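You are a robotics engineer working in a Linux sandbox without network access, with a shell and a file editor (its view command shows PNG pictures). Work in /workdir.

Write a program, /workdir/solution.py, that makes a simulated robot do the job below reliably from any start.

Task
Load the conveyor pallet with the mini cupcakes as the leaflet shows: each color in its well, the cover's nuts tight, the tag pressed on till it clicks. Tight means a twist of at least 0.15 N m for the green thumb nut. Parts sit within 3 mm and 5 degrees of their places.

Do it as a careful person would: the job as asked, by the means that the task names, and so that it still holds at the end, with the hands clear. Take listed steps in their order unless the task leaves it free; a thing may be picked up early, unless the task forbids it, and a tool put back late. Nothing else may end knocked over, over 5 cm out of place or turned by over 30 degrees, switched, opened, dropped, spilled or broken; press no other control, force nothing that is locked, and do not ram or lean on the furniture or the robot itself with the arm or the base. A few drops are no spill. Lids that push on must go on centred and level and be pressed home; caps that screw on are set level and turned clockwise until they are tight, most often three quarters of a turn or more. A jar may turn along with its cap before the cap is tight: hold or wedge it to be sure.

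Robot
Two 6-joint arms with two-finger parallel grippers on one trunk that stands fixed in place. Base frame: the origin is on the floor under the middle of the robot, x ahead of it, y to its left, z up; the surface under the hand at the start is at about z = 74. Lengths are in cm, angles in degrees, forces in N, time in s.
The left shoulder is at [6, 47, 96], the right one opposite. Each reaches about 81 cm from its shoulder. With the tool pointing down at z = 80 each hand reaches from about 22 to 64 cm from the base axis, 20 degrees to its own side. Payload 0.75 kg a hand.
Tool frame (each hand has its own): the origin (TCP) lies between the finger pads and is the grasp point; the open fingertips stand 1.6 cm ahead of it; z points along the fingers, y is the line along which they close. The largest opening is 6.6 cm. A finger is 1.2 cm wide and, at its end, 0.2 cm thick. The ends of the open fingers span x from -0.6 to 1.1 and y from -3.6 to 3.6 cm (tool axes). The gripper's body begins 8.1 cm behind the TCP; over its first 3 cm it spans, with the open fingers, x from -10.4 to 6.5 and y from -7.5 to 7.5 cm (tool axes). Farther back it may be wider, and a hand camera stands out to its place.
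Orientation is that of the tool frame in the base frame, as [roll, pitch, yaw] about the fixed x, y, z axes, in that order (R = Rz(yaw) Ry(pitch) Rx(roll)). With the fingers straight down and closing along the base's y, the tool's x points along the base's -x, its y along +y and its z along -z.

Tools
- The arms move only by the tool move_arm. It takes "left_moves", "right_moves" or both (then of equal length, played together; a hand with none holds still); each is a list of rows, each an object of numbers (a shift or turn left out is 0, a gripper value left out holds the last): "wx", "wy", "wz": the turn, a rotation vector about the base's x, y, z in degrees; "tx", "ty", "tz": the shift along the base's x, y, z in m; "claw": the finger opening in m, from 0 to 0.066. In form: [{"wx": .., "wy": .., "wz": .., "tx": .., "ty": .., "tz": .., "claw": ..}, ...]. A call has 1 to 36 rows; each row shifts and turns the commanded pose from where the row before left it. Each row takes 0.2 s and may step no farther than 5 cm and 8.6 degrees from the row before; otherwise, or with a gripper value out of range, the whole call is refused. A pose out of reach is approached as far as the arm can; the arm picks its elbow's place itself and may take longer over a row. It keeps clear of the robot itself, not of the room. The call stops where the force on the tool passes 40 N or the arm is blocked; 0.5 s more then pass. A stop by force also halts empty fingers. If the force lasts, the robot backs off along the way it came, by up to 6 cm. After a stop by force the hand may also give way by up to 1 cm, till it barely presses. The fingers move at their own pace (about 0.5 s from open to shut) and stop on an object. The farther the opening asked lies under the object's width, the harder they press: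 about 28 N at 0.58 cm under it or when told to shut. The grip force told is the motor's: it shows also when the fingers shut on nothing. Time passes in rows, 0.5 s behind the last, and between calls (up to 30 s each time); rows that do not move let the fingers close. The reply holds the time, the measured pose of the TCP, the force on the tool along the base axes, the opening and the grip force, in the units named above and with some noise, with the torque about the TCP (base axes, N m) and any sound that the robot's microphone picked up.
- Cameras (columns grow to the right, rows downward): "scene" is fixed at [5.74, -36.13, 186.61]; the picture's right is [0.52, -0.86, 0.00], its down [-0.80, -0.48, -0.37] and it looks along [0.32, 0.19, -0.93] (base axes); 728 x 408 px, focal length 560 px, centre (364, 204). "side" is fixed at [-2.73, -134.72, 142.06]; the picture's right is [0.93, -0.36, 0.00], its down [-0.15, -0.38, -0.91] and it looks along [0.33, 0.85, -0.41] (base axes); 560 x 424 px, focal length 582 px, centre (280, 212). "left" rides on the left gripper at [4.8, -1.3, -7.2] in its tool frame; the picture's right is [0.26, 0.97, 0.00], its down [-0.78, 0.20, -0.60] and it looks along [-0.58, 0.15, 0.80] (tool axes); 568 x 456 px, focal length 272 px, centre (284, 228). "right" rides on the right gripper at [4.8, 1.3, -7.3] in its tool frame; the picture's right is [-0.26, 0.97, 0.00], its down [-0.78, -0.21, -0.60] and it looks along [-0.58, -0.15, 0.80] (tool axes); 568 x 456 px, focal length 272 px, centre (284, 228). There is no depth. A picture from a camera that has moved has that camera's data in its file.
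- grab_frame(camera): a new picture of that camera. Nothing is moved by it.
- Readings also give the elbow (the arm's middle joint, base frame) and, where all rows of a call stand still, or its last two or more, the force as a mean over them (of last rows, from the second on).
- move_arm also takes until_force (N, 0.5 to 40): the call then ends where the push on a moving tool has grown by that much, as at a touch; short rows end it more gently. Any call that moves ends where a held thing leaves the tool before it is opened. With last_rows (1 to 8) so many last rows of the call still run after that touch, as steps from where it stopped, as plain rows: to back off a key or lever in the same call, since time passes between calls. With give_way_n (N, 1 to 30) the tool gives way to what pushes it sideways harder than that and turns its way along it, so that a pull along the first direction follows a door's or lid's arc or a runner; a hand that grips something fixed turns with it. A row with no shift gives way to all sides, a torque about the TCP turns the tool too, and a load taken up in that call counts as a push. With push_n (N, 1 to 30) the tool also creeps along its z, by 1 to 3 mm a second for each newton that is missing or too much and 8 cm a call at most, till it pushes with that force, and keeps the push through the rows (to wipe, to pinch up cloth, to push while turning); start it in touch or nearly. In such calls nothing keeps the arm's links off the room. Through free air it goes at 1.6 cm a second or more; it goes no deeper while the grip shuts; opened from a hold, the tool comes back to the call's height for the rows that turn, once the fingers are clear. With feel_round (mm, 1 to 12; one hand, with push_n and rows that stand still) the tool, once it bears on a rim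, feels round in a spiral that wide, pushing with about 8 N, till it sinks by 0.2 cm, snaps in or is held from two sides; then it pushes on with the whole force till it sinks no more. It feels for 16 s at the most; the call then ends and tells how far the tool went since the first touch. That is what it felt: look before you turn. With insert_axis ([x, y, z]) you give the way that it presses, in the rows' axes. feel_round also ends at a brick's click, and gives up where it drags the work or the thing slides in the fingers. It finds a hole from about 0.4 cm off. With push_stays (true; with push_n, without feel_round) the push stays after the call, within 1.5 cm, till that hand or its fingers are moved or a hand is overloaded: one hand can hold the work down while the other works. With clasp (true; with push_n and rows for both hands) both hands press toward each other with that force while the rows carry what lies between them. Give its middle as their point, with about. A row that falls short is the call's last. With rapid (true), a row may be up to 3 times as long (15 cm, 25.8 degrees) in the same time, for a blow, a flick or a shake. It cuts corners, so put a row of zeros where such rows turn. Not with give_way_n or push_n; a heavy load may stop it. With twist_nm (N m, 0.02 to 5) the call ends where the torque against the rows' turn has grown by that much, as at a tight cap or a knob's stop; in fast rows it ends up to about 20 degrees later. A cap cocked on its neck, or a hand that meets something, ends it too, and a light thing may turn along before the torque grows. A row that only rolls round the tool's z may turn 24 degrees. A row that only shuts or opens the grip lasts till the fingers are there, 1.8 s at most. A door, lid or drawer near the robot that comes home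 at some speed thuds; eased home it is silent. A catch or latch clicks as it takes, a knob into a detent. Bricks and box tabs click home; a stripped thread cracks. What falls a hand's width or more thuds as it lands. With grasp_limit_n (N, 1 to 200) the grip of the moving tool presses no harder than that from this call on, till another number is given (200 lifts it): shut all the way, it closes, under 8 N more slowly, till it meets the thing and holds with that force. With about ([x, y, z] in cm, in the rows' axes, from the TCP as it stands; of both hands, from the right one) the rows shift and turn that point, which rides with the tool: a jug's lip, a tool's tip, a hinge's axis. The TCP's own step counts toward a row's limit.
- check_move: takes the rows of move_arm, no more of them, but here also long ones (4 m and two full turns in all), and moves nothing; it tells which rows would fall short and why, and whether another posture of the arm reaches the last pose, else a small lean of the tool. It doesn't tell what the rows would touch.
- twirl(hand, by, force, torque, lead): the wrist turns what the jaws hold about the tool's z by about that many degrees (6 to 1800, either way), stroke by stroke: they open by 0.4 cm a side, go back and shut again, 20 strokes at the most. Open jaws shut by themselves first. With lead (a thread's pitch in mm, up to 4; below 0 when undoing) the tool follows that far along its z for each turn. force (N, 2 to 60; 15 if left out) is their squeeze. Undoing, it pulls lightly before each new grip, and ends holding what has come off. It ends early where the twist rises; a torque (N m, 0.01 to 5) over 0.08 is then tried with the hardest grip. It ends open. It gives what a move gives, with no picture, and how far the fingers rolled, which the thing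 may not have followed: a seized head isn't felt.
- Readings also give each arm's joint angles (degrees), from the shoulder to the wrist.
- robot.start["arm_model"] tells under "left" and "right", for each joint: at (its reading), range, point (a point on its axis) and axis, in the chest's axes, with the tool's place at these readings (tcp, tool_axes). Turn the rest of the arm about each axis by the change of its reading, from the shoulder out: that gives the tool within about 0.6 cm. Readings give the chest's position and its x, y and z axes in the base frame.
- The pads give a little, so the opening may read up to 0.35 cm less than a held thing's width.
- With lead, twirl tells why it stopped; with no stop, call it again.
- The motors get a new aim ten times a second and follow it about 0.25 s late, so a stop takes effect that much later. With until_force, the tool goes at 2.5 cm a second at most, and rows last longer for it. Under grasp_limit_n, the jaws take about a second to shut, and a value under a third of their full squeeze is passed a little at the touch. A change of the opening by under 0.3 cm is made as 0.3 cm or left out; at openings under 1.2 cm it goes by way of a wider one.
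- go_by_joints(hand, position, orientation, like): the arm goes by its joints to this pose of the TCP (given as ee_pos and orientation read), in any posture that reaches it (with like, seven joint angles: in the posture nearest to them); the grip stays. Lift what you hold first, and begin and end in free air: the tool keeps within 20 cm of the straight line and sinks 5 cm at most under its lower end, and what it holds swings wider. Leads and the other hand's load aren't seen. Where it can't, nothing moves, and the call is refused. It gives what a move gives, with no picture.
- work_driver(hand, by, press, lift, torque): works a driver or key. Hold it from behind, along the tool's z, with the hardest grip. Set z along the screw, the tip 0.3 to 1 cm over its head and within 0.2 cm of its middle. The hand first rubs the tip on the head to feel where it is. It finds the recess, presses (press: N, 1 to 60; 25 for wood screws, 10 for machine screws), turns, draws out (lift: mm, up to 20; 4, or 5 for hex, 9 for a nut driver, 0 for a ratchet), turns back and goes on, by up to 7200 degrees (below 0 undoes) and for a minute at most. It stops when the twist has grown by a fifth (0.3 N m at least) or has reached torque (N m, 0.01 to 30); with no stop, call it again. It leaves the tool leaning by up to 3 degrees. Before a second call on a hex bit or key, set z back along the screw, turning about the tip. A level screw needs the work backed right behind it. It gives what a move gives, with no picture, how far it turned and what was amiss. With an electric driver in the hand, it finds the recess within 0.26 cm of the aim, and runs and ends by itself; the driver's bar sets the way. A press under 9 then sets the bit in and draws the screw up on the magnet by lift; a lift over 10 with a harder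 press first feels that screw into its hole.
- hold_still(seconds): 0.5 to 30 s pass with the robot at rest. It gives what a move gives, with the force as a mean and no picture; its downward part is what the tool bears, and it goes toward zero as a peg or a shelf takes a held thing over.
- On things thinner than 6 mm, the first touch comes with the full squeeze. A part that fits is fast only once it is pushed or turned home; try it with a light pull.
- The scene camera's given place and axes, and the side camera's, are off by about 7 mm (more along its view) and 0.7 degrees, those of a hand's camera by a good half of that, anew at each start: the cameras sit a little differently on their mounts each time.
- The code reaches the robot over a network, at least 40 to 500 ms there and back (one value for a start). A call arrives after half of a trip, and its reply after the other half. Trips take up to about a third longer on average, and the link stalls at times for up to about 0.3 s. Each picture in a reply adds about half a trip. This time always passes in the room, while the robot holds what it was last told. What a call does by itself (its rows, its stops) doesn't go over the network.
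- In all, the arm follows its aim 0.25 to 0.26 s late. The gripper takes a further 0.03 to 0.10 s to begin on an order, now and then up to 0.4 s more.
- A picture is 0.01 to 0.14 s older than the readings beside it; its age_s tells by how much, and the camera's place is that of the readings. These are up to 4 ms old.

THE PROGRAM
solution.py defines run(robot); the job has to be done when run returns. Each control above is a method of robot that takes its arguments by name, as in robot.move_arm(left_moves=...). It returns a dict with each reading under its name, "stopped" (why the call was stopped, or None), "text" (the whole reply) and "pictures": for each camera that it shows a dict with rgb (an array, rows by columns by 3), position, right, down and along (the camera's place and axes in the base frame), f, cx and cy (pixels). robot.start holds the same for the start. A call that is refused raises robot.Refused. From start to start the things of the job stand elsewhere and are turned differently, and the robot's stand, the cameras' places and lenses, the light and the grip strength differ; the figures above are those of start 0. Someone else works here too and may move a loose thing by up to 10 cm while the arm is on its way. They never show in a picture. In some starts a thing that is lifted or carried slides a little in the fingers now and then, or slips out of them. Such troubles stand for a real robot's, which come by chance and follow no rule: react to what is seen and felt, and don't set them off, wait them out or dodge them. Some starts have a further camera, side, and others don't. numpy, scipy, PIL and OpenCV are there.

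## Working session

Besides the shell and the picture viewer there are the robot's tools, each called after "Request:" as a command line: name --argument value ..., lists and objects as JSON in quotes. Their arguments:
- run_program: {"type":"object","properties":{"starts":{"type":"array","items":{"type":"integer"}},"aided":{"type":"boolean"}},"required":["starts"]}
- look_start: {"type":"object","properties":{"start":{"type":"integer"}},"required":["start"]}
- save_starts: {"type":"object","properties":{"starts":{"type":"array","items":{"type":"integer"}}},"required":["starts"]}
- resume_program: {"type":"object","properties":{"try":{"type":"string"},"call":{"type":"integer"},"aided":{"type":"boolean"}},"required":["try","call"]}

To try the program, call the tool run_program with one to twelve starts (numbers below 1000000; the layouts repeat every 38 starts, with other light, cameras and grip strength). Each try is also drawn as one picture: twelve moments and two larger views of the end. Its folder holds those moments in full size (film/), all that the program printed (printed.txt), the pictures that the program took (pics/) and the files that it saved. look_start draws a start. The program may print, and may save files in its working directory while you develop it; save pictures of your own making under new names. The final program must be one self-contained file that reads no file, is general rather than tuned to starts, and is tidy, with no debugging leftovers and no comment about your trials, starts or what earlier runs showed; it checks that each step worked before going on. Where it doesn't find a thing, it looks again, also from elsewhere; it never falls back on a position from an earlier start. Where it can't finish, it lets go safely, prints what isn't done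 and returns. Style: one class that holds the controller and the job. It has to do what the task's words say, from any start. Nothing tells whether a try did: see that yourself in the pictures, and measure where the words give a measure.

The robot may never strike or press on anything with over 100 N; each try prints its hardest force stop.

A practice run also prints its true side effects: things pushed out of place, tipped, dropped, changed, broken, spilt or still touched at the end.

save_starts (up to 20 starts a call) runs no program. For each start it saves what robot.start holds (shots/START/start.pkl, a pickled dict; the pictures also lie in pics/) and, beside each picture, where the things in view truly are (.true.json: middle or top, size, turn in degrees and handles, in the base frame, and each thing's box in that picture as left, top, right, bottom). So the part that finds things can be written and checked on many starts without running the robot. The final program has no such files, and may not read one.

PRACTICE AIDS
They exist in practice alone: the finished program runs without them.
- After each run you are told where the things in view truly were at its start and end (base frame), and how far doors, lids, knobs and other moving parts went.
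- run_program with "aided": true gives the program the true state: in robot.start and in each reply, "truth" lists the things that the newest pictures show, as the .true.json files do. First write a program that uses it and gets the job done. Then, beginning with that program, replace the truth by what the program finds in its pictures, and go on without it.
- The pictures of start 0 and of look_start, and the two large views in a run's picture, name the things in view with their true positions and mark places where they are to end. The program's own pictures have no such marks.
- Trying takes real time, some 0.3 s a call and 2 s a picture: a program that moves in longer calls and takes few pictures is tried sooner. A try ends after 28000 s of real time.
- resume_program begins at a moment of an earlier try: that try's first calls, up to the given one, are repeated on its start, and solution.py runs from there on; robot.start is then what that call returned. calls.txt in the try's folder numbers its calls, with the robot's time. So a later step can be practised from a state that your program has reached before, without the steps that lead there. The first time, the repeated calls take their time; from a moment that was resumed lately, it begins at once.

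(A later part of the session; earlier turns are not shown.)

View /workdir/runs/037_start2010/film.png

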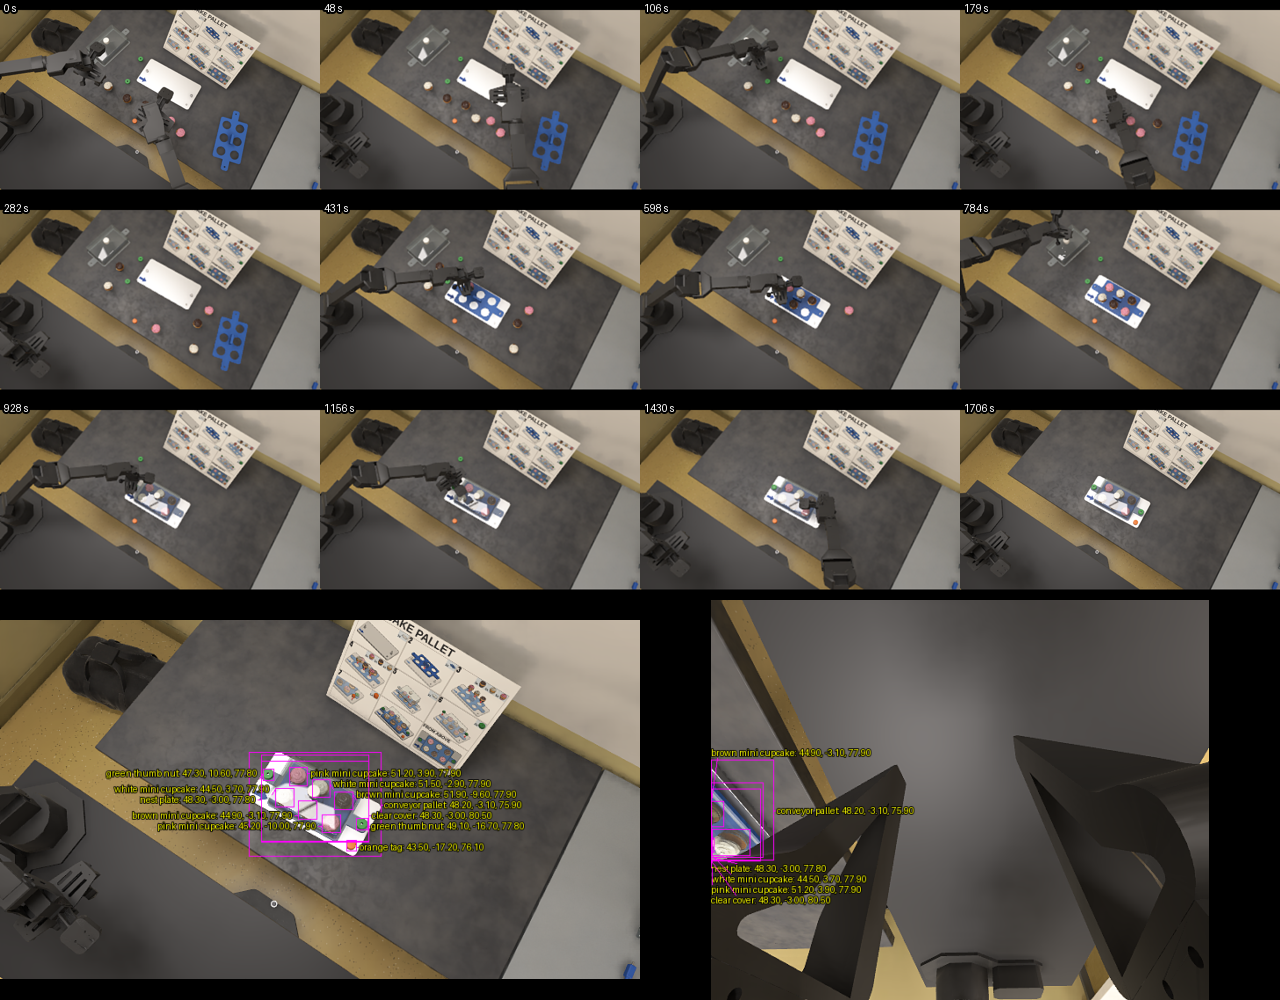

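Request:
run_program --starts '[2013,2014,2015,2016,2017,2018,2019,2020,2021,2022,2023,2024]'

```text
start 2013: the program ran to its end; ended at 1228 s after 619 calls; force stops 0; side effects: none; picture: runs/038_start2013/film.png
truly, at the start (base frame, cm): conveyor pallet middle [46.5, -13.5, 75.9], turned -90.0 degrees; nest plate middle [42.8, -52.1, 75.8], turned -5.0 degrees; pink mini cupcake middle [25.7, -28.6, 76.7], turned 39.0 degrees; white mini cupcake middle [29.7, 6.5, 76.7], turned -101.0 degrees; brown mini cupcake middle [30.1, -9.9, 76.7], turned 10.0 degrees; white mini cupcake middle [28.6, -18.4, 76.7], turned 68.0 degrees; brown mini cupcake middle [30.8, -1.3, 76.7], turned -47.0 degrees; pink mini cupcake middle [35.5, -34.5, 76.7], turned -158.0 degrees; clear cover middle [49.5, 22.0, 77.9], turned 4.0 degrees; green thumb nut middle [48.0, 8.2, 74.8], turned -109.0 degrees; green thumb nut middle [43.1, 7.9, 74.8], turned -178.0 degrees; orange tag middle [59.9, -18.8, 74.9], turned -4.0 degrees; cupcake pallet leaflet middle [73.0, -23.9, 87.3], turned -92.0 degrees
truly, at the end (base frame, cm): conveyor pallet middle [43.4, -5.7, 75.9], turned -85.0 degrees; nest plate middle [43.4, -5.7, 77.8], turned 95.0 degrees; pink mini cupcake middle [46.3, 1.3, 77.9], turned -1.0 degrees; white mini cupcake middle [39.4, 0.9, 77.9], turned -82.0 degrees; brown mini cupcake middle [47.2, -12.3, 77.9], turned -1.0 degrees; white mini cupcake middle [46.7, -5.5, 77.9], turned 43.0 degrees; brown mini cupcake middle [40.1, -6.0, 77.9], turned -72.0 degrees; pink mini cupcake middle [40.5, -12.7, 77.9], turned -125.0 degrees; clear cover middle [43.3, -5.8, 80.5], turned -85.0 degrees; green thumb nut middle [44.6, -19.4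, 77.8], turned -72.0 degrees; green thumb nut middle [42.3, 7.9, 77.8], turned 99.0 degrees; orange tag middle [39.0, -19.9, 76.1], turned 32.0 degrees
The pallet is loaded.

start 2014: the program ran to its end; ended at 1367 s after 630 calls; force stops 0; side effects: none; picture: runs/038_start2014/film.png
truly, at the start (base frame, cm): conveyor pallet middle [46.6, -13.2, 75.9], turned -92.0 degrees; nest plate middle [54.9, -48.5, 75.8], turned -1.0 degrees; pink mini cupcake middle [26.2, -24.6, 76.7], turned 78.0 degrees; white mini cupcake middle [30.4, 8.5, 76.7], turned -110.0 degrees; brown mini cupcake middle [31.6, -7.5, 76.7], turned 3.0 degrees; white mini cupcake middle [26.0, -15.6, 76.7], turned -24.0 degrees; brown mini cupcake middle [24.4, -7.2, 76.7], turned 57.0 degrees; pink mini cupcake middle [39.6, -34.6, 76.7], turned 11.0 degrees; clear cover middle [51.0, 21.6, 77.9], turned -180.0 degrees; green thumb nut middle [50.6, 10.1, 74.8], turned -112.0 degrees; green thumb nut middle [60.9, 7.7, 74.8], turned 64.0 degrees; orange tag middle [48.7, -33.9, 74.9], turned 44.0 degrees; cupcake pallet leaflet middle [71.0, -16.9, 87.3], turned -89.0 degrees
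truly, at the end (base frame, cm): conveyor pallet middle [43.7, -5.2, 75.9], turned -88.0 degrees; nest plate middle [43.6, -5.1, 77.8], turned 92.0 degrees; pink mini cupcake middle [46.8, 1.8, 77.9], turned 20.0 degrees; white mini cupcake middle [40.0, 1.7, 77.9], turned -94.0 degrees; brown mini cupcake middle [40.2, -5.3, 77.9], turned -25.0 degrees; white mini cupcake middle [47.0, -5.0, 77.9], turned -37.0 degrees; brown mini cupcake middle [47.1, -11.9, 77.9], turned 88.0 degrees; pink mini cupcake middle [40.4, -12.1, 77.9], turned 42.0 degrees; clear cover middle [43.7, -5.3, 80.5], turned 92.0 degrees; green thumb nut middle [44.2, -18.9, 77.8], turned -60.0 degrees; green thumb nut middle [43.1, 8.5, 77.8], turned -38.0 degrees; orange tag middle [38.6, -19.2, 76.1], turned 119.0 degrees
The pallet is loaded.

start 2015: the program ran to its end; ended at 1453 s after 693 calls; force stops 0; side effects: none; picture: runs/038_start2015/film.png
truly, at the start (base frame, cm): conveyor pallet middle [41.5, -13.5, 75.9], turned -90.0 degrees; nest plate middle [37.1, -53.9, 75.8], turned 139.0 degrees; pink mini cupcake middle [43.8, -34.4, 76.7], turned 3.0 degrees; white mini cupcake middle [23.6, 5.9, 76.7], turned -92.0 degrees; brown mini cupcake middle [23.7, -12.4, 76.7], turned 24.0 degrees; white mini cupcake middle [20.5, -23.0, 76.7], turned -28.0 degrees; brown mini cupcake middle [26.2, -2.0, 76.7], turned -56.0 degrees; pink mini cupcake middle [26.9, -33.3, 76.7], turned 148.0 degrees; clear cover middle [34.2, 20.7, 77.9], turned 170.0 degrees; green thumb nut middle [31.8, 7.1, 74.8], turned -109.0 degrees; green thumb nut middle [19.6, -2.8, 74.8], turned -149.0 degrees; orange tag middle [53.2, -17.8, 74.9], turned -21.0 degrees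; cupcake pallet leaflet middle [68.9, -6.8, 87.3], turned -90.0 degrees
truly, at the end (base frame, cm): conveyor pallet middle [38.6, -6.8, 75.9], turned -86.0 degrees; nest plate middle [38.6, -6.7, 77.8], turned -86.0 degrees; pink mini cupcake middle [41.4, 0.1, 77.9], turned 37.0 degrees; white mini cupcake middle [34.7, -0.4, 77.9], turned 152.0 degrees; brown mini cupcake middle [35.1, -7.1, 77.9], turned -107.0 degrees; white mini cupcake middle [42.0, -6.6, 77.9], turned -54.0 degrees; brown mini cupcake middle [42.4, -13.4, 77.9], turned -67.0 degrees; pink mini cupcake middle [35.6, -13.7, 77.9], turned 166.0 degrees; clear cover middle [38.6, -6.7, 80.5], turned 94.0 degrees; green thumb nut middle [37.6, 6.8, 77.8], turned 173.0 degrees; green thumb nut middle [39.5, -20.5, 77.8], turned 111.0 degrees; orange tag middle [34.0, -21.0, 76.1], turned -79.0 degrees
At 1010 s: no hand can bring the green nut to its place
The pallet is loaded.

start 2016: the program ran to its end; ended at 1340 s after 619 calls; force stops 0; side effects: none; picture: runs/038_start2016/film.png
truly, at the start (base frame, cm): conveyor pallet middle [53.8, -4.6, 75.9], turned 79.0 degrees; nest plate middle [50.2, -36.6, 75.8], turned -178.0 degrees; pink mini cupcake middle [32.2, -11.1, 76.7], turned 75.0 degrees; white mini cupcake middle [40.8, 22.2, 76.7], turned -37.0 degrees; brown mini cupcake middle [32.1, 4.9, 76.7], turned -4.0 degrees; white mini cupcake middle [34.1, -3.7, 76.7], turned 67.0 degrees; brown mini cupcake middle [49.3, 23.9, 76.7], turned -72.0 degrees; pink mini cupcake middle [30.3, -23.8, 76.7], turned 174.0 degrees; clear cover middle [52.7, 42.9, 77.9], turned 150.0 degrees; green thumb nut middle [62.7, 19.6, 74.8], turned -22.0 degrees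; green thumb nut middle [51.5, 17.3, 74.8], turned 36.0 degrees; orange tag middle [43.4, -25.1, 74.9], turned -126.0 degrees
truly, at the end (base frame, cm): conveyor pallet middle [46.5, -1.8, 75.9], turned 83.0 degrees; nest plate middle [46.5, -1.7, 77.8], turned -97.0 degrees; pink mini cupcake middle [50.6, 4.6, 77.9], turned 112.0 degrees; white mini cupcake middle [43.1, -1.4, 77.9], turned -44.0 degrees; brown mini cupcake middle [49.8, -2.3, 77.9], turned -71.0 degrees; white mini cupcake middle [49.0, -9.0, 77.9], turned 45.0 degrees; brown mini cupcake middle [44.0, 5.4, 77.9], turned -94.0 degrees; pink mini cupcake middle [42.3, -8.2, 77.9], turned -178.0 degrees; clear cover middle [46.5, -1.7, 80.5], turned 83.0 degrees; green thumb nut middle [44.8, -15.4, 77.8], turned -44.0 degrees; green thumb nut middle [48.2, 11.8, 77.8], turned -74.0 degrees; orange tag middle [53.8, 11.2, 76.1], turned -163.0 degrees
The pallet is loaded.

start 2017: the program ran to its end; ended at 1459 s after 637 calls; force stops 0; side effects: none; picture: runs/038_start2017/film.png
truly, at the start (base frame, cm): conveyor pallet middle [53.1, 1.1, 75.9], turned -86.0 degrees; nest plate middle [51.1, -39.9, 75.8], turned 2.0 degrees; pink mini cupcake middle [31.1, -7.7, 76.7], turned 57.0 degrees; white mini cupcake middle [29.4, 11.7, 76.7], turned -94.0 degrees; brown mini cupcake middle [34.8, 3.0, 76.7], turned 0.0 degrees; white mini cupcake middle [29.7, 21.0, 76.7], turned 90.0 degrees; brown mini cupcake middle [37.2, 10.4, 76.7], turned -27.0 degrees; pink mini cupcake middle [49.1, -26.6, 76.7], turned 93.0 degrees; clear cover middle [46.8, 42.5, 77.9], turned -108.0 degrees; green thumb nut middle [35.4, 22.2, 74.8], turned 122.0 degrees; green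 thumb nut middle [52.2, 22.6, 74.8], turned 93.0 degrees; orange tag middle [61.0, -20.7, 74.9], turned -154.0 degrees; cupcake pallet leaflet middle [75.8, 1.6, 87.3], turned -88.0 degrees
truly, at the end (base frame, cm): conveyor pallet middle [43.0, -0.4, 75.9], turned -83.0 degrees; nest plate middle [43.0, -0.3, 77.8], turned 96.0 degrees; pink mini cupcake middle [45.7, 6.6, 77.9], turned 82.0 degrees; white mini cupcake middle [46.3, -0.1, 77.9], turned -162.0 degrees; brown mini cupcake middle [47.2, -6.8, 77.9], turned 52.0 degrees; white mini cupcake middle [38.8, 6.1, 77.9], turned 96.0 degrees; brown mini cupcake middle [39.5, -0.7, 77.9], turned 10.0 degrees; pink mini cupcake middle [40.4, -7.5, 77.9], turned 114.0 degrees; clear cover middle [43.0, -0.3, 80.5], turned -83.0 degrees; green thumb nut middle [41.4, 13.2, 77.8], turned 37.0 degrees; green thumb nut middle [44.6, -14.0, 77.8], turned 117.0 degrees; orange tag middle [39.0, -14.8, 76.1], turned -120.0 degrees
At 396 s: the brown cupcake isn't where it should be
The pallet is loaded.

start 2018: the program ran to its end; ended at 1011 s after 550 calls; force stops 0; side effects: none; picture: runs/038_start2018/film.png
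truly, at the start (base frame, cm): conveyor pallet middle [46.5, 6.5, 75.9], turned -90.0 degrees; nest plate middle [50.7, -28.5, 75.8], turned 39.0 degrees; pink mini cupcake middle [31.9, -9.1, 76.7], turned 172.0 degrees; white mini cupcake middle [29.2, 18.3, 76.7], turned 8.0 degrees; brown mini cupcake middle [33.6, 10.9, 76.7], turned 110.0 degrees; white mini cupcake middle [33.0, 3.4, 76.7], turned 59.0 degrees; brown mini cupcake middle [41.7, 27.1, 76.7], turned 124.0 degrees; pink mini cupcake middle [25.0, -0.1, 76.7], turned 155.0 degrees; clear cover middle [40.5, 43.0, 77.9], turned -6.0 degrees; green thumb nut middle [55.0, 30.4, 74.8], turned -115.0 degrees; green thumb nut middle [48.1, 27.0, 74.8], turned -92.0 degrees; orange tag middle [64.9, -10.1, 74.9], turned 2.0 degrees; cupcake pallet leaflet middle [70.6, 17.4, 87.3], turned -96.0 degrees
truly, at the end (base frame, cm): conveyor pallet middle [44.9, 1.5, 75.9], turned -92.0 degrees; nest plate middle [44.8, 1.5, 77.8], turned 88.0 degrees; pink mini cupcake middle [41.3, -5.2, 77.9], turned 155.0 degrees; white mini cupcake middle [41.6, 8.6, 77.9], turned 6.0 degrees; brown mini cupcake middle [47.9, -5.4, 77.9], turned 93.0 degrees; white mini cupcake middle [48.3, 1.3, 77.9], turned 117.0 degrees; brown mini cupcake middle [41.3, 1.7, 77.9], turned -155.0 degrees; pink mini cupcake middle [48.5, 8.2, 77.9], turned 137.0 degrees; clear cover middle [44.8, 1.2, 81.2], turned -92.0 degrees; green thumb nut middle [55.0, 30.4, 74.8], turned -115.0 degrees; green thumb nut middle [47.3, 27.1, 74.8], turned -104.0 degrees; orange tag middle [64.9, -10.1, 74.9], turned 2.0 degrees
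At 317 s: the brown cupcake isn't where it should be
At 606 s: the green nut doesn't go on
At 702 s: the green nut doesn't go on
At 798 s: the green nut doesn't go on
At 890 s: the green nut doesn't go on
At 984 s: the green nut doesn't go on
Not done: green nut, green nut, orange tag

start 2019: the program ran to its end; ended at 1739 s after 681 calls; force stops 0; side effects: none; picture: runs/038_start2019/film.png
truly, at the start (base frame, cm): conveyor pallet middle [50.0, -16.7, 75.9], turned -93.0 degrees; nest plate middle [48.2, -55.1, 75.8], turned 151.0 degrees; pink mini cupcake middle [33.7, -26.5, 76.7], turned -73.0 degrees; white mini cupcake middle [55.0, 6.1, 76.7], turned 94.0 degrees; brown mini cupcake middle [36.9, -11.1, 76.7], turned 7.0 degrees; white mini cupcake middle [34.4, 6.7, 76.7], turned 71.0 degrees; brown mini cupcake middle [24.3, 1.3, 76.7], turned 167.0 degrees; pink mini cupcake middle [25.2, -30.1, 76.7], turned 69.0 degrees; clear cover middle [38.7, 28.3, 77.9], turned 89.0 degrees; green thumb nut middle [30.8, -6.2, 74.8], turned 79.0 degrees; green thumb nut middle [43.0, 7.6, 74.8], turned -93.0 degrees; orange tag middle [48.5, -36.8, 74.9], turned -92.0 degrees
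truly, at the end (base frame, cm): conveyor pallet middle [36.7, -6.7, 75.9], turned -90.0 degrees; nest plate middle [36.6, -6.6, 77.8], turned -90.0 degrees; pink mini cupcake middle [33.1, -13.5, 77.9], turned -28.0 degrees; white mini cupcake middle [40.1, -6.7, 77.9], turned 139.0 degrees; brown mini cupcake middle [40.1, -13.5, 77.9], turned -8.0 degrees; white mini cupcake middle [33.2, 0.3, 77.9], turned -65.0 degrees; brown mini cupcake middle [33.2, -6.4, 77.9], turned 153.0 degrees; pink mini cupcake middle [39.9, 0.1, 77.9], turned 84.0 degrees; clear cover middle [36.7, -6.6, 80.5], turned 90.0 degrees; green thumb nut middle [36.7, -20.4, 77.8], turned 65.0 degrees; green thumb nut middle [36.6, 7.0, 77.8], turned 174.0 degrees; orange tag middle [31.1, -20.5, 76.1], turned -16.0 degrees
The pallet is loaded.

start 2020: the program ran to its end; ended at 1264 s after 626 calls; force stops 0; side effects: none; picture: runs/038_start2020/film.png
truly, at the start (base frame, cm): conveyor pallet middle [54.4, -2.8, 75.9], turned -99.0 degrees; nest plate middle [45.6, -40.1, 75.8], turned -93.0 degrees; pink mini cupcake middle [29.9, -15.5, 76.7], turned 147.0 degrees; white mini cupcake middle [33.1, 18.7, 76.7], turned -108.0 degrees; brown mini cupcake middle [39.6, 1.5, 76.7], turned 7.0 degrees; white mini cupcake middle [39.4, -11.0, 76.7], turned 39.0 degrees; brown mini cupcake middle [30.9, 9.9, 76.7], turned 84.0 degrees; pink mini cupcake middle [32.4, -31.7, 76.7], turned 99.0 degrees; clear cover middle [54.9, 38.2, 77.9], turned -27.0 degrees; green thumb nut middle [57.7, 20.3, 74.8], turned 25.0 degrees; green thumb nut middle [50.5, 19.4, 74.8], turned -61.0 degrees; orange tag middle [60.4, -25.6, 74.9], turned -179.0 degrees
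truly, at the end (base frame, cm): conveyor pallet middle [44.4, -3.8, 75.9], turned -97.0 degrees; nest plate middle [44.4, -3.7, 77.8], turned -97.0 degrees; pink mini cupcake middle [40.2, -10.0, 77.9], turned 140.0 degrees; white mini cupcake middle [41.8, 3.4, 77.9], turned -115.0 degrees; brown mini cupcake middle [46.8, -11.0, 77.9], turned -14.0 degrees; white mini cupcake middle [47.9, -4.2, 77.9], turned 3.0 degrees; brown mini cupcake middle [40.8, -3.3, 77.9], turned 110.0 degrees; pink mini cupcake middle [48.7, 2.6, 77.9], turned 92.0 degrees; clear cover middle [44.4, -3.7, 80.5], turned -97.0 degrees; green thumb nut middle [42.8, -17.4, 77.8], turned 21.0 degrees; green thumb nut middle [46.0, 9.8, 77.8], turned 176.0 degrees; orange tag middle [37.3, -16.9, 76.1], turned -110.0 degrees
The pallet is loaded.

start 2021: the program ran to its end; ended at 1425 s after 623 calls; force stops 0; side effects: none; picture: runs/038_start2021/film.png
truly, at the start (base frame, cm): conveyor pallet middle [42.3, -7.8, 75.9], turned -91.0 degrees; nest plate middle [41.0, -51.0, 75.8], turned -68.0 degrees; pink mini cupcake middle [23.6, -5.9, 76.7], turned 102.0 degrees; white mini cupcake middle [26.7, 4.7, 76.7], turned 28.0 degrees; brown mini cupcake middle [26.8, -21.9, 76.7], turned 79.0 degrees; white mini cupcake middle [25.2, -14.0, 76.7], turned -66.0 degrees; brown mini cupcake middle [36.5, 13.8, 76.7], turned 110.0 degrees; pink mini cupcake middle [41.8, -28.8, 76.7], turned 156.0 degrees; clear cover middle [43.3, 33.4, 77.9], turned 14.0 degrees; green thumb nut middle [43.2, 17.4, 74.8], turned -160.0 degrees; green thumb nut middle [53.9, 9.3, 74.8], turned -78.0 degrees; orange tag middle [55.1, -8.6, 74.9], turned 70.0 degrees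; cupcake pallet leaflet middle [69.6, -11.7, 87.3], turned -87.0 degrees
truly, at the end (base frame, cm): conveyor pallet middle [39.2, -2.8, 75.9], turned -87.0 degrees; nest plate middle [39.2, -2.7, 77.8], turned -87.0 degrees; pink mini cupcake middle [42.2, 4.3, 77.9], turned -137.0 degrees; white mini cupcake middle [35.5, 3.9, 77.9], turned 43.0 degrees; brown mini cupcake middle [43.0, -9.4, 77.9], turned 78.0 degrees; white mini cupcake middle [42.5, -2.7, 77.9], turned -80.0 degrees; brown mini cupcake middle [35.8, -3.0, 77.9], turned 127.0 degrees; pink mini cupcake middle [36.0, -9.8, 77.9], turned 174.0 degrees; clear cover middle [39.2, -2.7, 80.5], turned -87.0 degrees; green thumb nut middle [38.4, 10.9, 77.8], turned 101.0 degrees; green thumb nut middle [40.0, -16.5, 77.8], turned -82.0 degrees; orange tag middle [34.4, -16.9, 76.1], turned 88.0 degrees
At 180 s: the nest isn't where it should be
The pallet is loaded.

start 2022: the program ran to its end; ended at 1240 s after 609 calls; force stops 0; side effects: none; picture: runs/038_start2022/film.png
truly, at the start (base frame, cm): conveyor pallet middle [51.0, -3.6, 75.9], turned -94.0 degrees; nest plate middle [49.4, -40.2, 75.8], turned 11.0 degrees; pink mini cupcake middle [53.5, -25.5, 76.7], turned -37.0 degrees; white mini cupcake middle [29.4, 15.7, 76.7], turned -109.0 degrees; brown mini cupcake middle [37.5, -3.7, 76.7], turned -18.0 degrees; white mini cupcake middle [31.9, -13.6, 76.7], turned -121.0 degrees; brown mini cupcake middle [37.1, 3.9, 76.7], turned -60.0 degrees; pink mini cupcake middle [36.9, -24.4, 76.7], turned 99.0 degrees; clear cover middle [45.2, 40.3, 77.9], turned 153.0 degrees; green thumb nut middle [44.7, 22.6, 74.8], turned 92.0 degrees; green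 thumb nut middle [30.8, 3.9, 74.8], turned 77.0 degrees; orange tag middle [62.0, -24.3, 74.9], turned 96.0 degrees
truly, at the end (base frame, cm): conveyor pallet middle [45.2, -3.4, 75.9], turned -90.0 degrees; nest plate middle [45.1, -3.4, 77.8], turned 90.0 degrees; pink mini cupcake middle [41.6, -10.2, 77.9], turned -24.0 degrees; white mini cupcake middle [41.8, 3.5, 77.9], turned -96.0 degrees; brown mini cupcake middle [48.5, -10.3, 77.9], turned -33.0 degrees; white mini cupcake middle [48.5, -3.3, 77.9], turned 178.0 degrees; brown mini cupcake middle [41.8, -3.3, 77.9], turned -107.0 degrees; pink mini cupcake middle [48.6, 3.3, 77.9], turned 140.0 degrees; clear cover middle [45.3, -3.5, 80.5], turned 90.0 degrees; green thumb nut middle [45.2, 10.3, 77.8], turned -11.0 degrees; green thumb nut middle [45.2, -17.1, 77.8], turned 88.0 degrees; orange tag middle [39.6, -17.2, 76.1], turned 111.0 degrees
The pallet is loaded.

start 2023: the program ran to its end; ended at 1248 s after 596 calls; force stops 0; side effects: none; picture: runs/038_start2023/film.png
truly, at the start (base frame, cm): conveyor pallet middle [49.7, -7.8, 75.9], turned -94.0 degrees; nest plate middle [48.0, -44.2, 75.8], turned 13.0 degrees; pink mini cupcake middle [27.1, -27.2, 76.7], turned 177.0 degrees; white mini cupcake middle [30.8, 12.9, 76.7], turned -68.0 degrees; brown mini cupcake middle [33.2, -4.8, 76.7], turned -1.0 degrees; white mini cupcake middle [35.5, -11.6, 76.7], turned 24.0 degrees; brown mini cupcake middle [28.5, 2.6, 76.7], turned -38.0 degrees; pink mini cupcake middle [26.8, -20.1, 76.7], turned -85.0 degrees; clear cover middle [39.0, 33.7, 77.9], turned 157.0 degrees; green thumb nut middle [28.2, -13.9, 74.8], turned -113.0 degrees; green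 thumb nut middle [47.2, 14.5, 74.8], turned -149.0 degrees; orange tag middle [41.5, -30.1, 74.9], turned 151.0 degrees; cupcake pallet leaflet middle [73.3, -8.1, 87.3], turned -97.0 degrees
truly, at the end (base frame, cm): conveyor pallet middle [45.5, -5.2, 75.9], turned -91.0 degrees; nest plate middle [45.4, -5.1, 77.8], turned 89.0 degrees; pink mini cupcake middle [41.8, -12.0, 77.9], turned 176.0 degrees; white mini cupcake middle [42.4, 1.9, 77.9], turned -53.0 degrees; brown mini cupcake middle [42.2, -4.9, 77.9], turned -32.0 degrees; white mini cupcake middle [48.9, -5.2, 77.9], turned -22.0 degrees; brown mini cupcake middle [48.6, -12.1, 77.9], turned -54.0 degrees; pink mini cupcake middle [49.1, 1.4, 77.9], turned -133.0 degrees; clear cover middle [45.4, -5.2, 80.5], turned 89.0 degrees; green thumb nut middle [45.2, -18.9, 77.8], turned -149.0 degrees; green thumb nut middle [45.9, 8.5, 77.8], turned 143.0 degrees; orange tag middle [39.6, -18.8, 76.1], turned -156.0 degrees
The pallet is loaded.

start 2024: the program ran to its end; ended at 1217 s after 587 calls; force stops 0; side effects: none; picture: runs/038_start2024/film.png
truly, at the start (base frame, cm): conveyor pallet middle [46.5, -8.5, 75.9], turned -90.0 degrees; nest plate middle [45.6, -45.4, 75.8], turned 177.0 degrees; pink mini cupcake middle [32.5, -18.5, 76.7], turned 85.0 degrees; white mini cupcake middle [23.5, 7.1, 76.7], turned -101.0 degrees; brown mini cupcake middle [58.1, -31.2, 76.7], turned -133.0 degrees; white mini cupcake middle [31.2, -8.3, 76.7], turned -30.0 degrees; brown mini cupcake middle [31.1, 6.5, 76.7], turned -50.0 degrees; pink mini cupcake middle [24.4, -22.5, 76.7], turned -27.0 degrees; clear cover middle [43.3, 31.3, 77.9], turned 96.0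 degrees; green thumb nut middle [23.2, -11.4, 74.8], turned 92.0 degrees; green thumb nut middle [41.4, 11.3, 74.8], turned -37.0 degrees; orange tag middle [39.3, -29.6, 74.9], turned 121.0 degrees; cupcake pallet leaflet middle [71.4, -1.6, 87.3], turned -102.0 degrees
truly, at the end (base frame, cm): conveyor pallet middle [45.2, -6.4, 75.9], turned -84.0 degrees; nest plate middle [45.2, -6.4, 77.8], turned -84.0 degrees; pink mini cupcake middle [42.5, -13.4, 77.9], turned 89.0 degrees; white mini cupcake middle [41.2, -0.1, 77.9], turned 146.0 degrees; brown mini cupcake middle [49.1, -12.9, 77.9], turned -99.0 degrees; white mini cupcake middle [48.5, -6.0, 77.9], turned -70.0 degrees; brown mini cupcake middle [41.9, -6.6, 77.9], turned -76.0 degrees; pink mini cupcake middle [48.0, 0.8, 77.9], turned -111.0 degrees; clear cover middle [45.2, -6.3, 80.5], turned 96.0 degrees; green thumb nut middle [46.6, -20.0, 77.8], turned -37.0 degrees; green thumb nut middle [43.9, 7.3, 77.8], turned -110.0 degrees; orange tag middle [41.0, -20.6, 76.1], turned 171.0 degrees
The pallet is loaded.
```

```bash
cd /workdir; cat pv.py; grep -n -E "^ *[0-9]+" runs/038_start2018/calls.txt | awk '{print}' | sed -n '300,372p' | cut -c1-150
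```

```text
# pv.py out cols run t0 t1 cam : pictures of an unlogged run between two times
import sys,glob,os,cv2,numpy as np
from PIL import Image
out,cols=sys.argv[1],int(sys.argv[2]); ims=[]
for a in sys.argv[3:]:
    run,t0,t1,cam=a.split(':')
    d=glob.glob('runs/'+run)[0]
    T=[float(l.split()[1]) for l in open(d+'/calls.txt') if 'grab_frame' in l]
    fs=sorted((f for f in glob.glob(d+'/pics/*.png') if not os.path.basename(f).startswith('000')),key=lambda f:int(os.path.basename(f).split('_')[0]))
    assert len(T)==len(fs),(len(T),len(fs))
    for t,f in zip(T,fs):
        if float(t0)<=t<=float(t1) and cam in f.split('/')[-1]:
            im=(255*(np.array(Image.open(f).convert('RGB'))/255.)**.8).astype(np.uint8); cv2.putText(im,'%s %.1f'%(run[-4:],t),(4,im.shape[0]-6),0,.5,(255,255,0)); ims.append(im)
h=max(i.shape[0] for i in ims); w=max(i.shape[1] for i in ims); o=np.zeros((-(-len(ims)//cols)*h,cols*w,3),np.uint8)
for k,i in enumerate(ims): o[k//cols*h:k//cols*h+i.shape[0],k%cols*w:k%cols*w+i.shape[1]]=i
Image.fromarray(o).save(out); print(len(ims))
300:300 530.5 s move_arm
301:301 533.0 s move_arm
302:302 533.2 s grab_frame
303:303 538.9 s move_arm
304:304 540.0 s move_arm
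305:305 543.2 s move_arm
306:306 543.4 s grab_frame
307:307 545.9 s move_arm
308:308 546.1 s grab_frame
309:309 548.4 s move_arm
310:310 548.6 s grab_frame
311:311 550.4 s move_arm
312:312 551.9 s move_arm
313:313 553.5 s move_arm
314:314 554.8 s move_arm
315:315 555.7 s move_arm
316:316 558.0 s move_arm
317:317 558.2 s grab_frame
318:318 563.7 s move_arm
319:319 564.0 s grab_frame
320:320 566.5 s move_arm
321:321 566.7 s grab_frame
322:322 568.5 s move_arm
323:323 570.0 s move_arm
324:324 571.5 s move_arm
325:325 573.1 s move_arm
326:326 574.6 s move_arm
327:327 576.1 s move_arm
328:328 577.7 s move_arm
329:329 577.9 s grab_frame
330:330 584.1 s move_arm
331:331 584.4 s grab_frame
332:332 586.1 s move_arm
333:333 587.6 s move_arm
334:334 589.2 s move_arm
335:335 589.4 s grab_frame
336:336 595.6 s move_arm
337:337 595.9 s grab_frame
338:338 597.8 s move_arm
339:339 599.4 s move_arm
340:340 599.6 s grab_frame
341:341 605.8 s move_arm
342:342 606.1 s grab_frame
343:343 608.5 s move_arm
344:344 609.4 s go_by_joints
345:345 615.0 s move_arm
346:346 615.2 s grab_frame
347:347 617.9 s move_arm
348:348 619.0 s move_arm
349:349 621.4 s move_arm
350:350 626.2 s move_arm
351:351 626.4 s grab_frame
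352:352 628.2 s move_arm
353:353 633.5 s move_arm
354:354 633.8 s grab_frame
355:355 636.1 s move_arm
356:356 636.3 s grab_frame
357:357 638.6 s move_arm
358:358 638.8 s grab_frame
359:359 640.5 s move_arm
360:360 642.2 s move_arm
361:361 643.7 s move_arm
362:362 645.0 s move_arm
363:363 646.0 s move_arm
364:364 648.1 s move_arm
365:365 648.3 s grab_frame
366:366 656.5 s move_arm
367:367 657.6 s move_arm
368:368 657.9 s grab_frame
369:369 660.3 s move_arm
370:370 660.5 s grab_frame
371:371 662.3 s move_arm
372:372 663.8 s move_arm
```

View /workdir/runs/038_start2018/film.png

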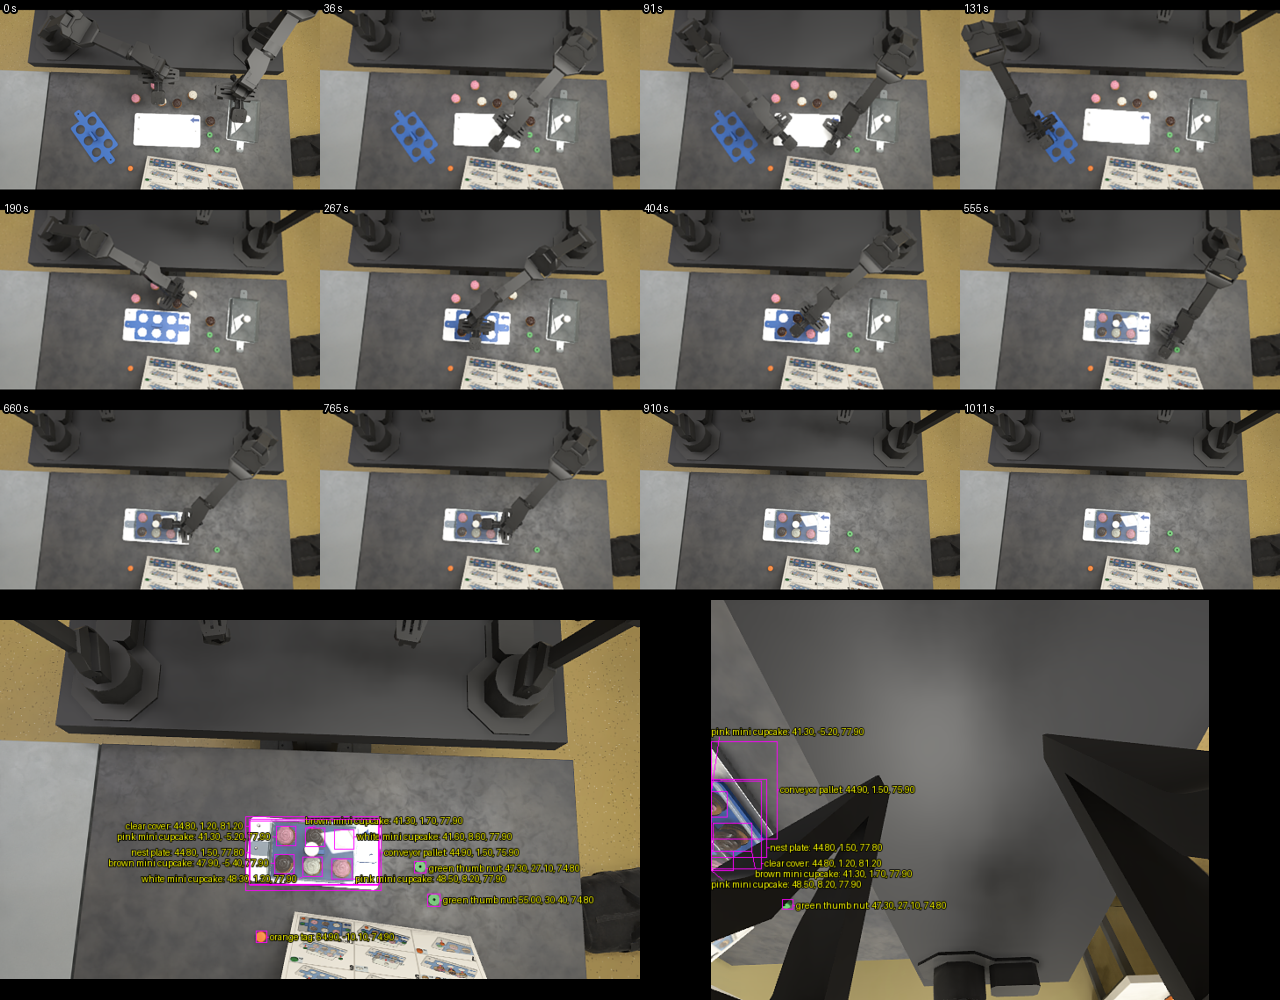

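```bash
cd /workdir && sed -n '262,300p' runs/038_start2018/calls.txt | tr '\n' ';' ; python pv.py v/a.png 3 038_start2018:480:534:png
```

```text
262 462.7 s grab_frame;263 465.9 s move_arm;264 466.1 s grab_frame;265 468.7 s move_arm;266 468.9 s grab_frame;267 470.5 s move_arm;268 471.5 s move_arm;269 473.7 s move_arm;270 473.9 s grab_frame;271 481.2 s move_arm;272 482.4 s move_arm;273 486.4 s move_arm;274 486.6 s grab_frame;275 487.1 s grab_frame;276 490.8 s move_arm;277 491.0 s grab_frame;278 491.6 s grab_frame;279 495.1 s move_arm;280 496.6 s move_arm;281 498.2 s move_arm;282 499.7 s move_arm;283 499.9 s grab_frame;284 500.4 s grab_frame;285 507.7 s move_arm;286 507.9 s grab_frame;287 508.3 s grab_frame;288 511.0 s move_arm;289 512.5 s move_arm;290 514.0 s move_arm;291 514.3 s grab_frame;292 514.8 s grab_frame;293 521.9 s move_arm;294 522.1 s grab_frame;295 522.6 s grab_frame;296 525.7 s move_arm;297 526.0 s grab_frame;298 526.5 s grab_frame;299 529.3 s move_arm;300 530.5 s move_arm;15
```

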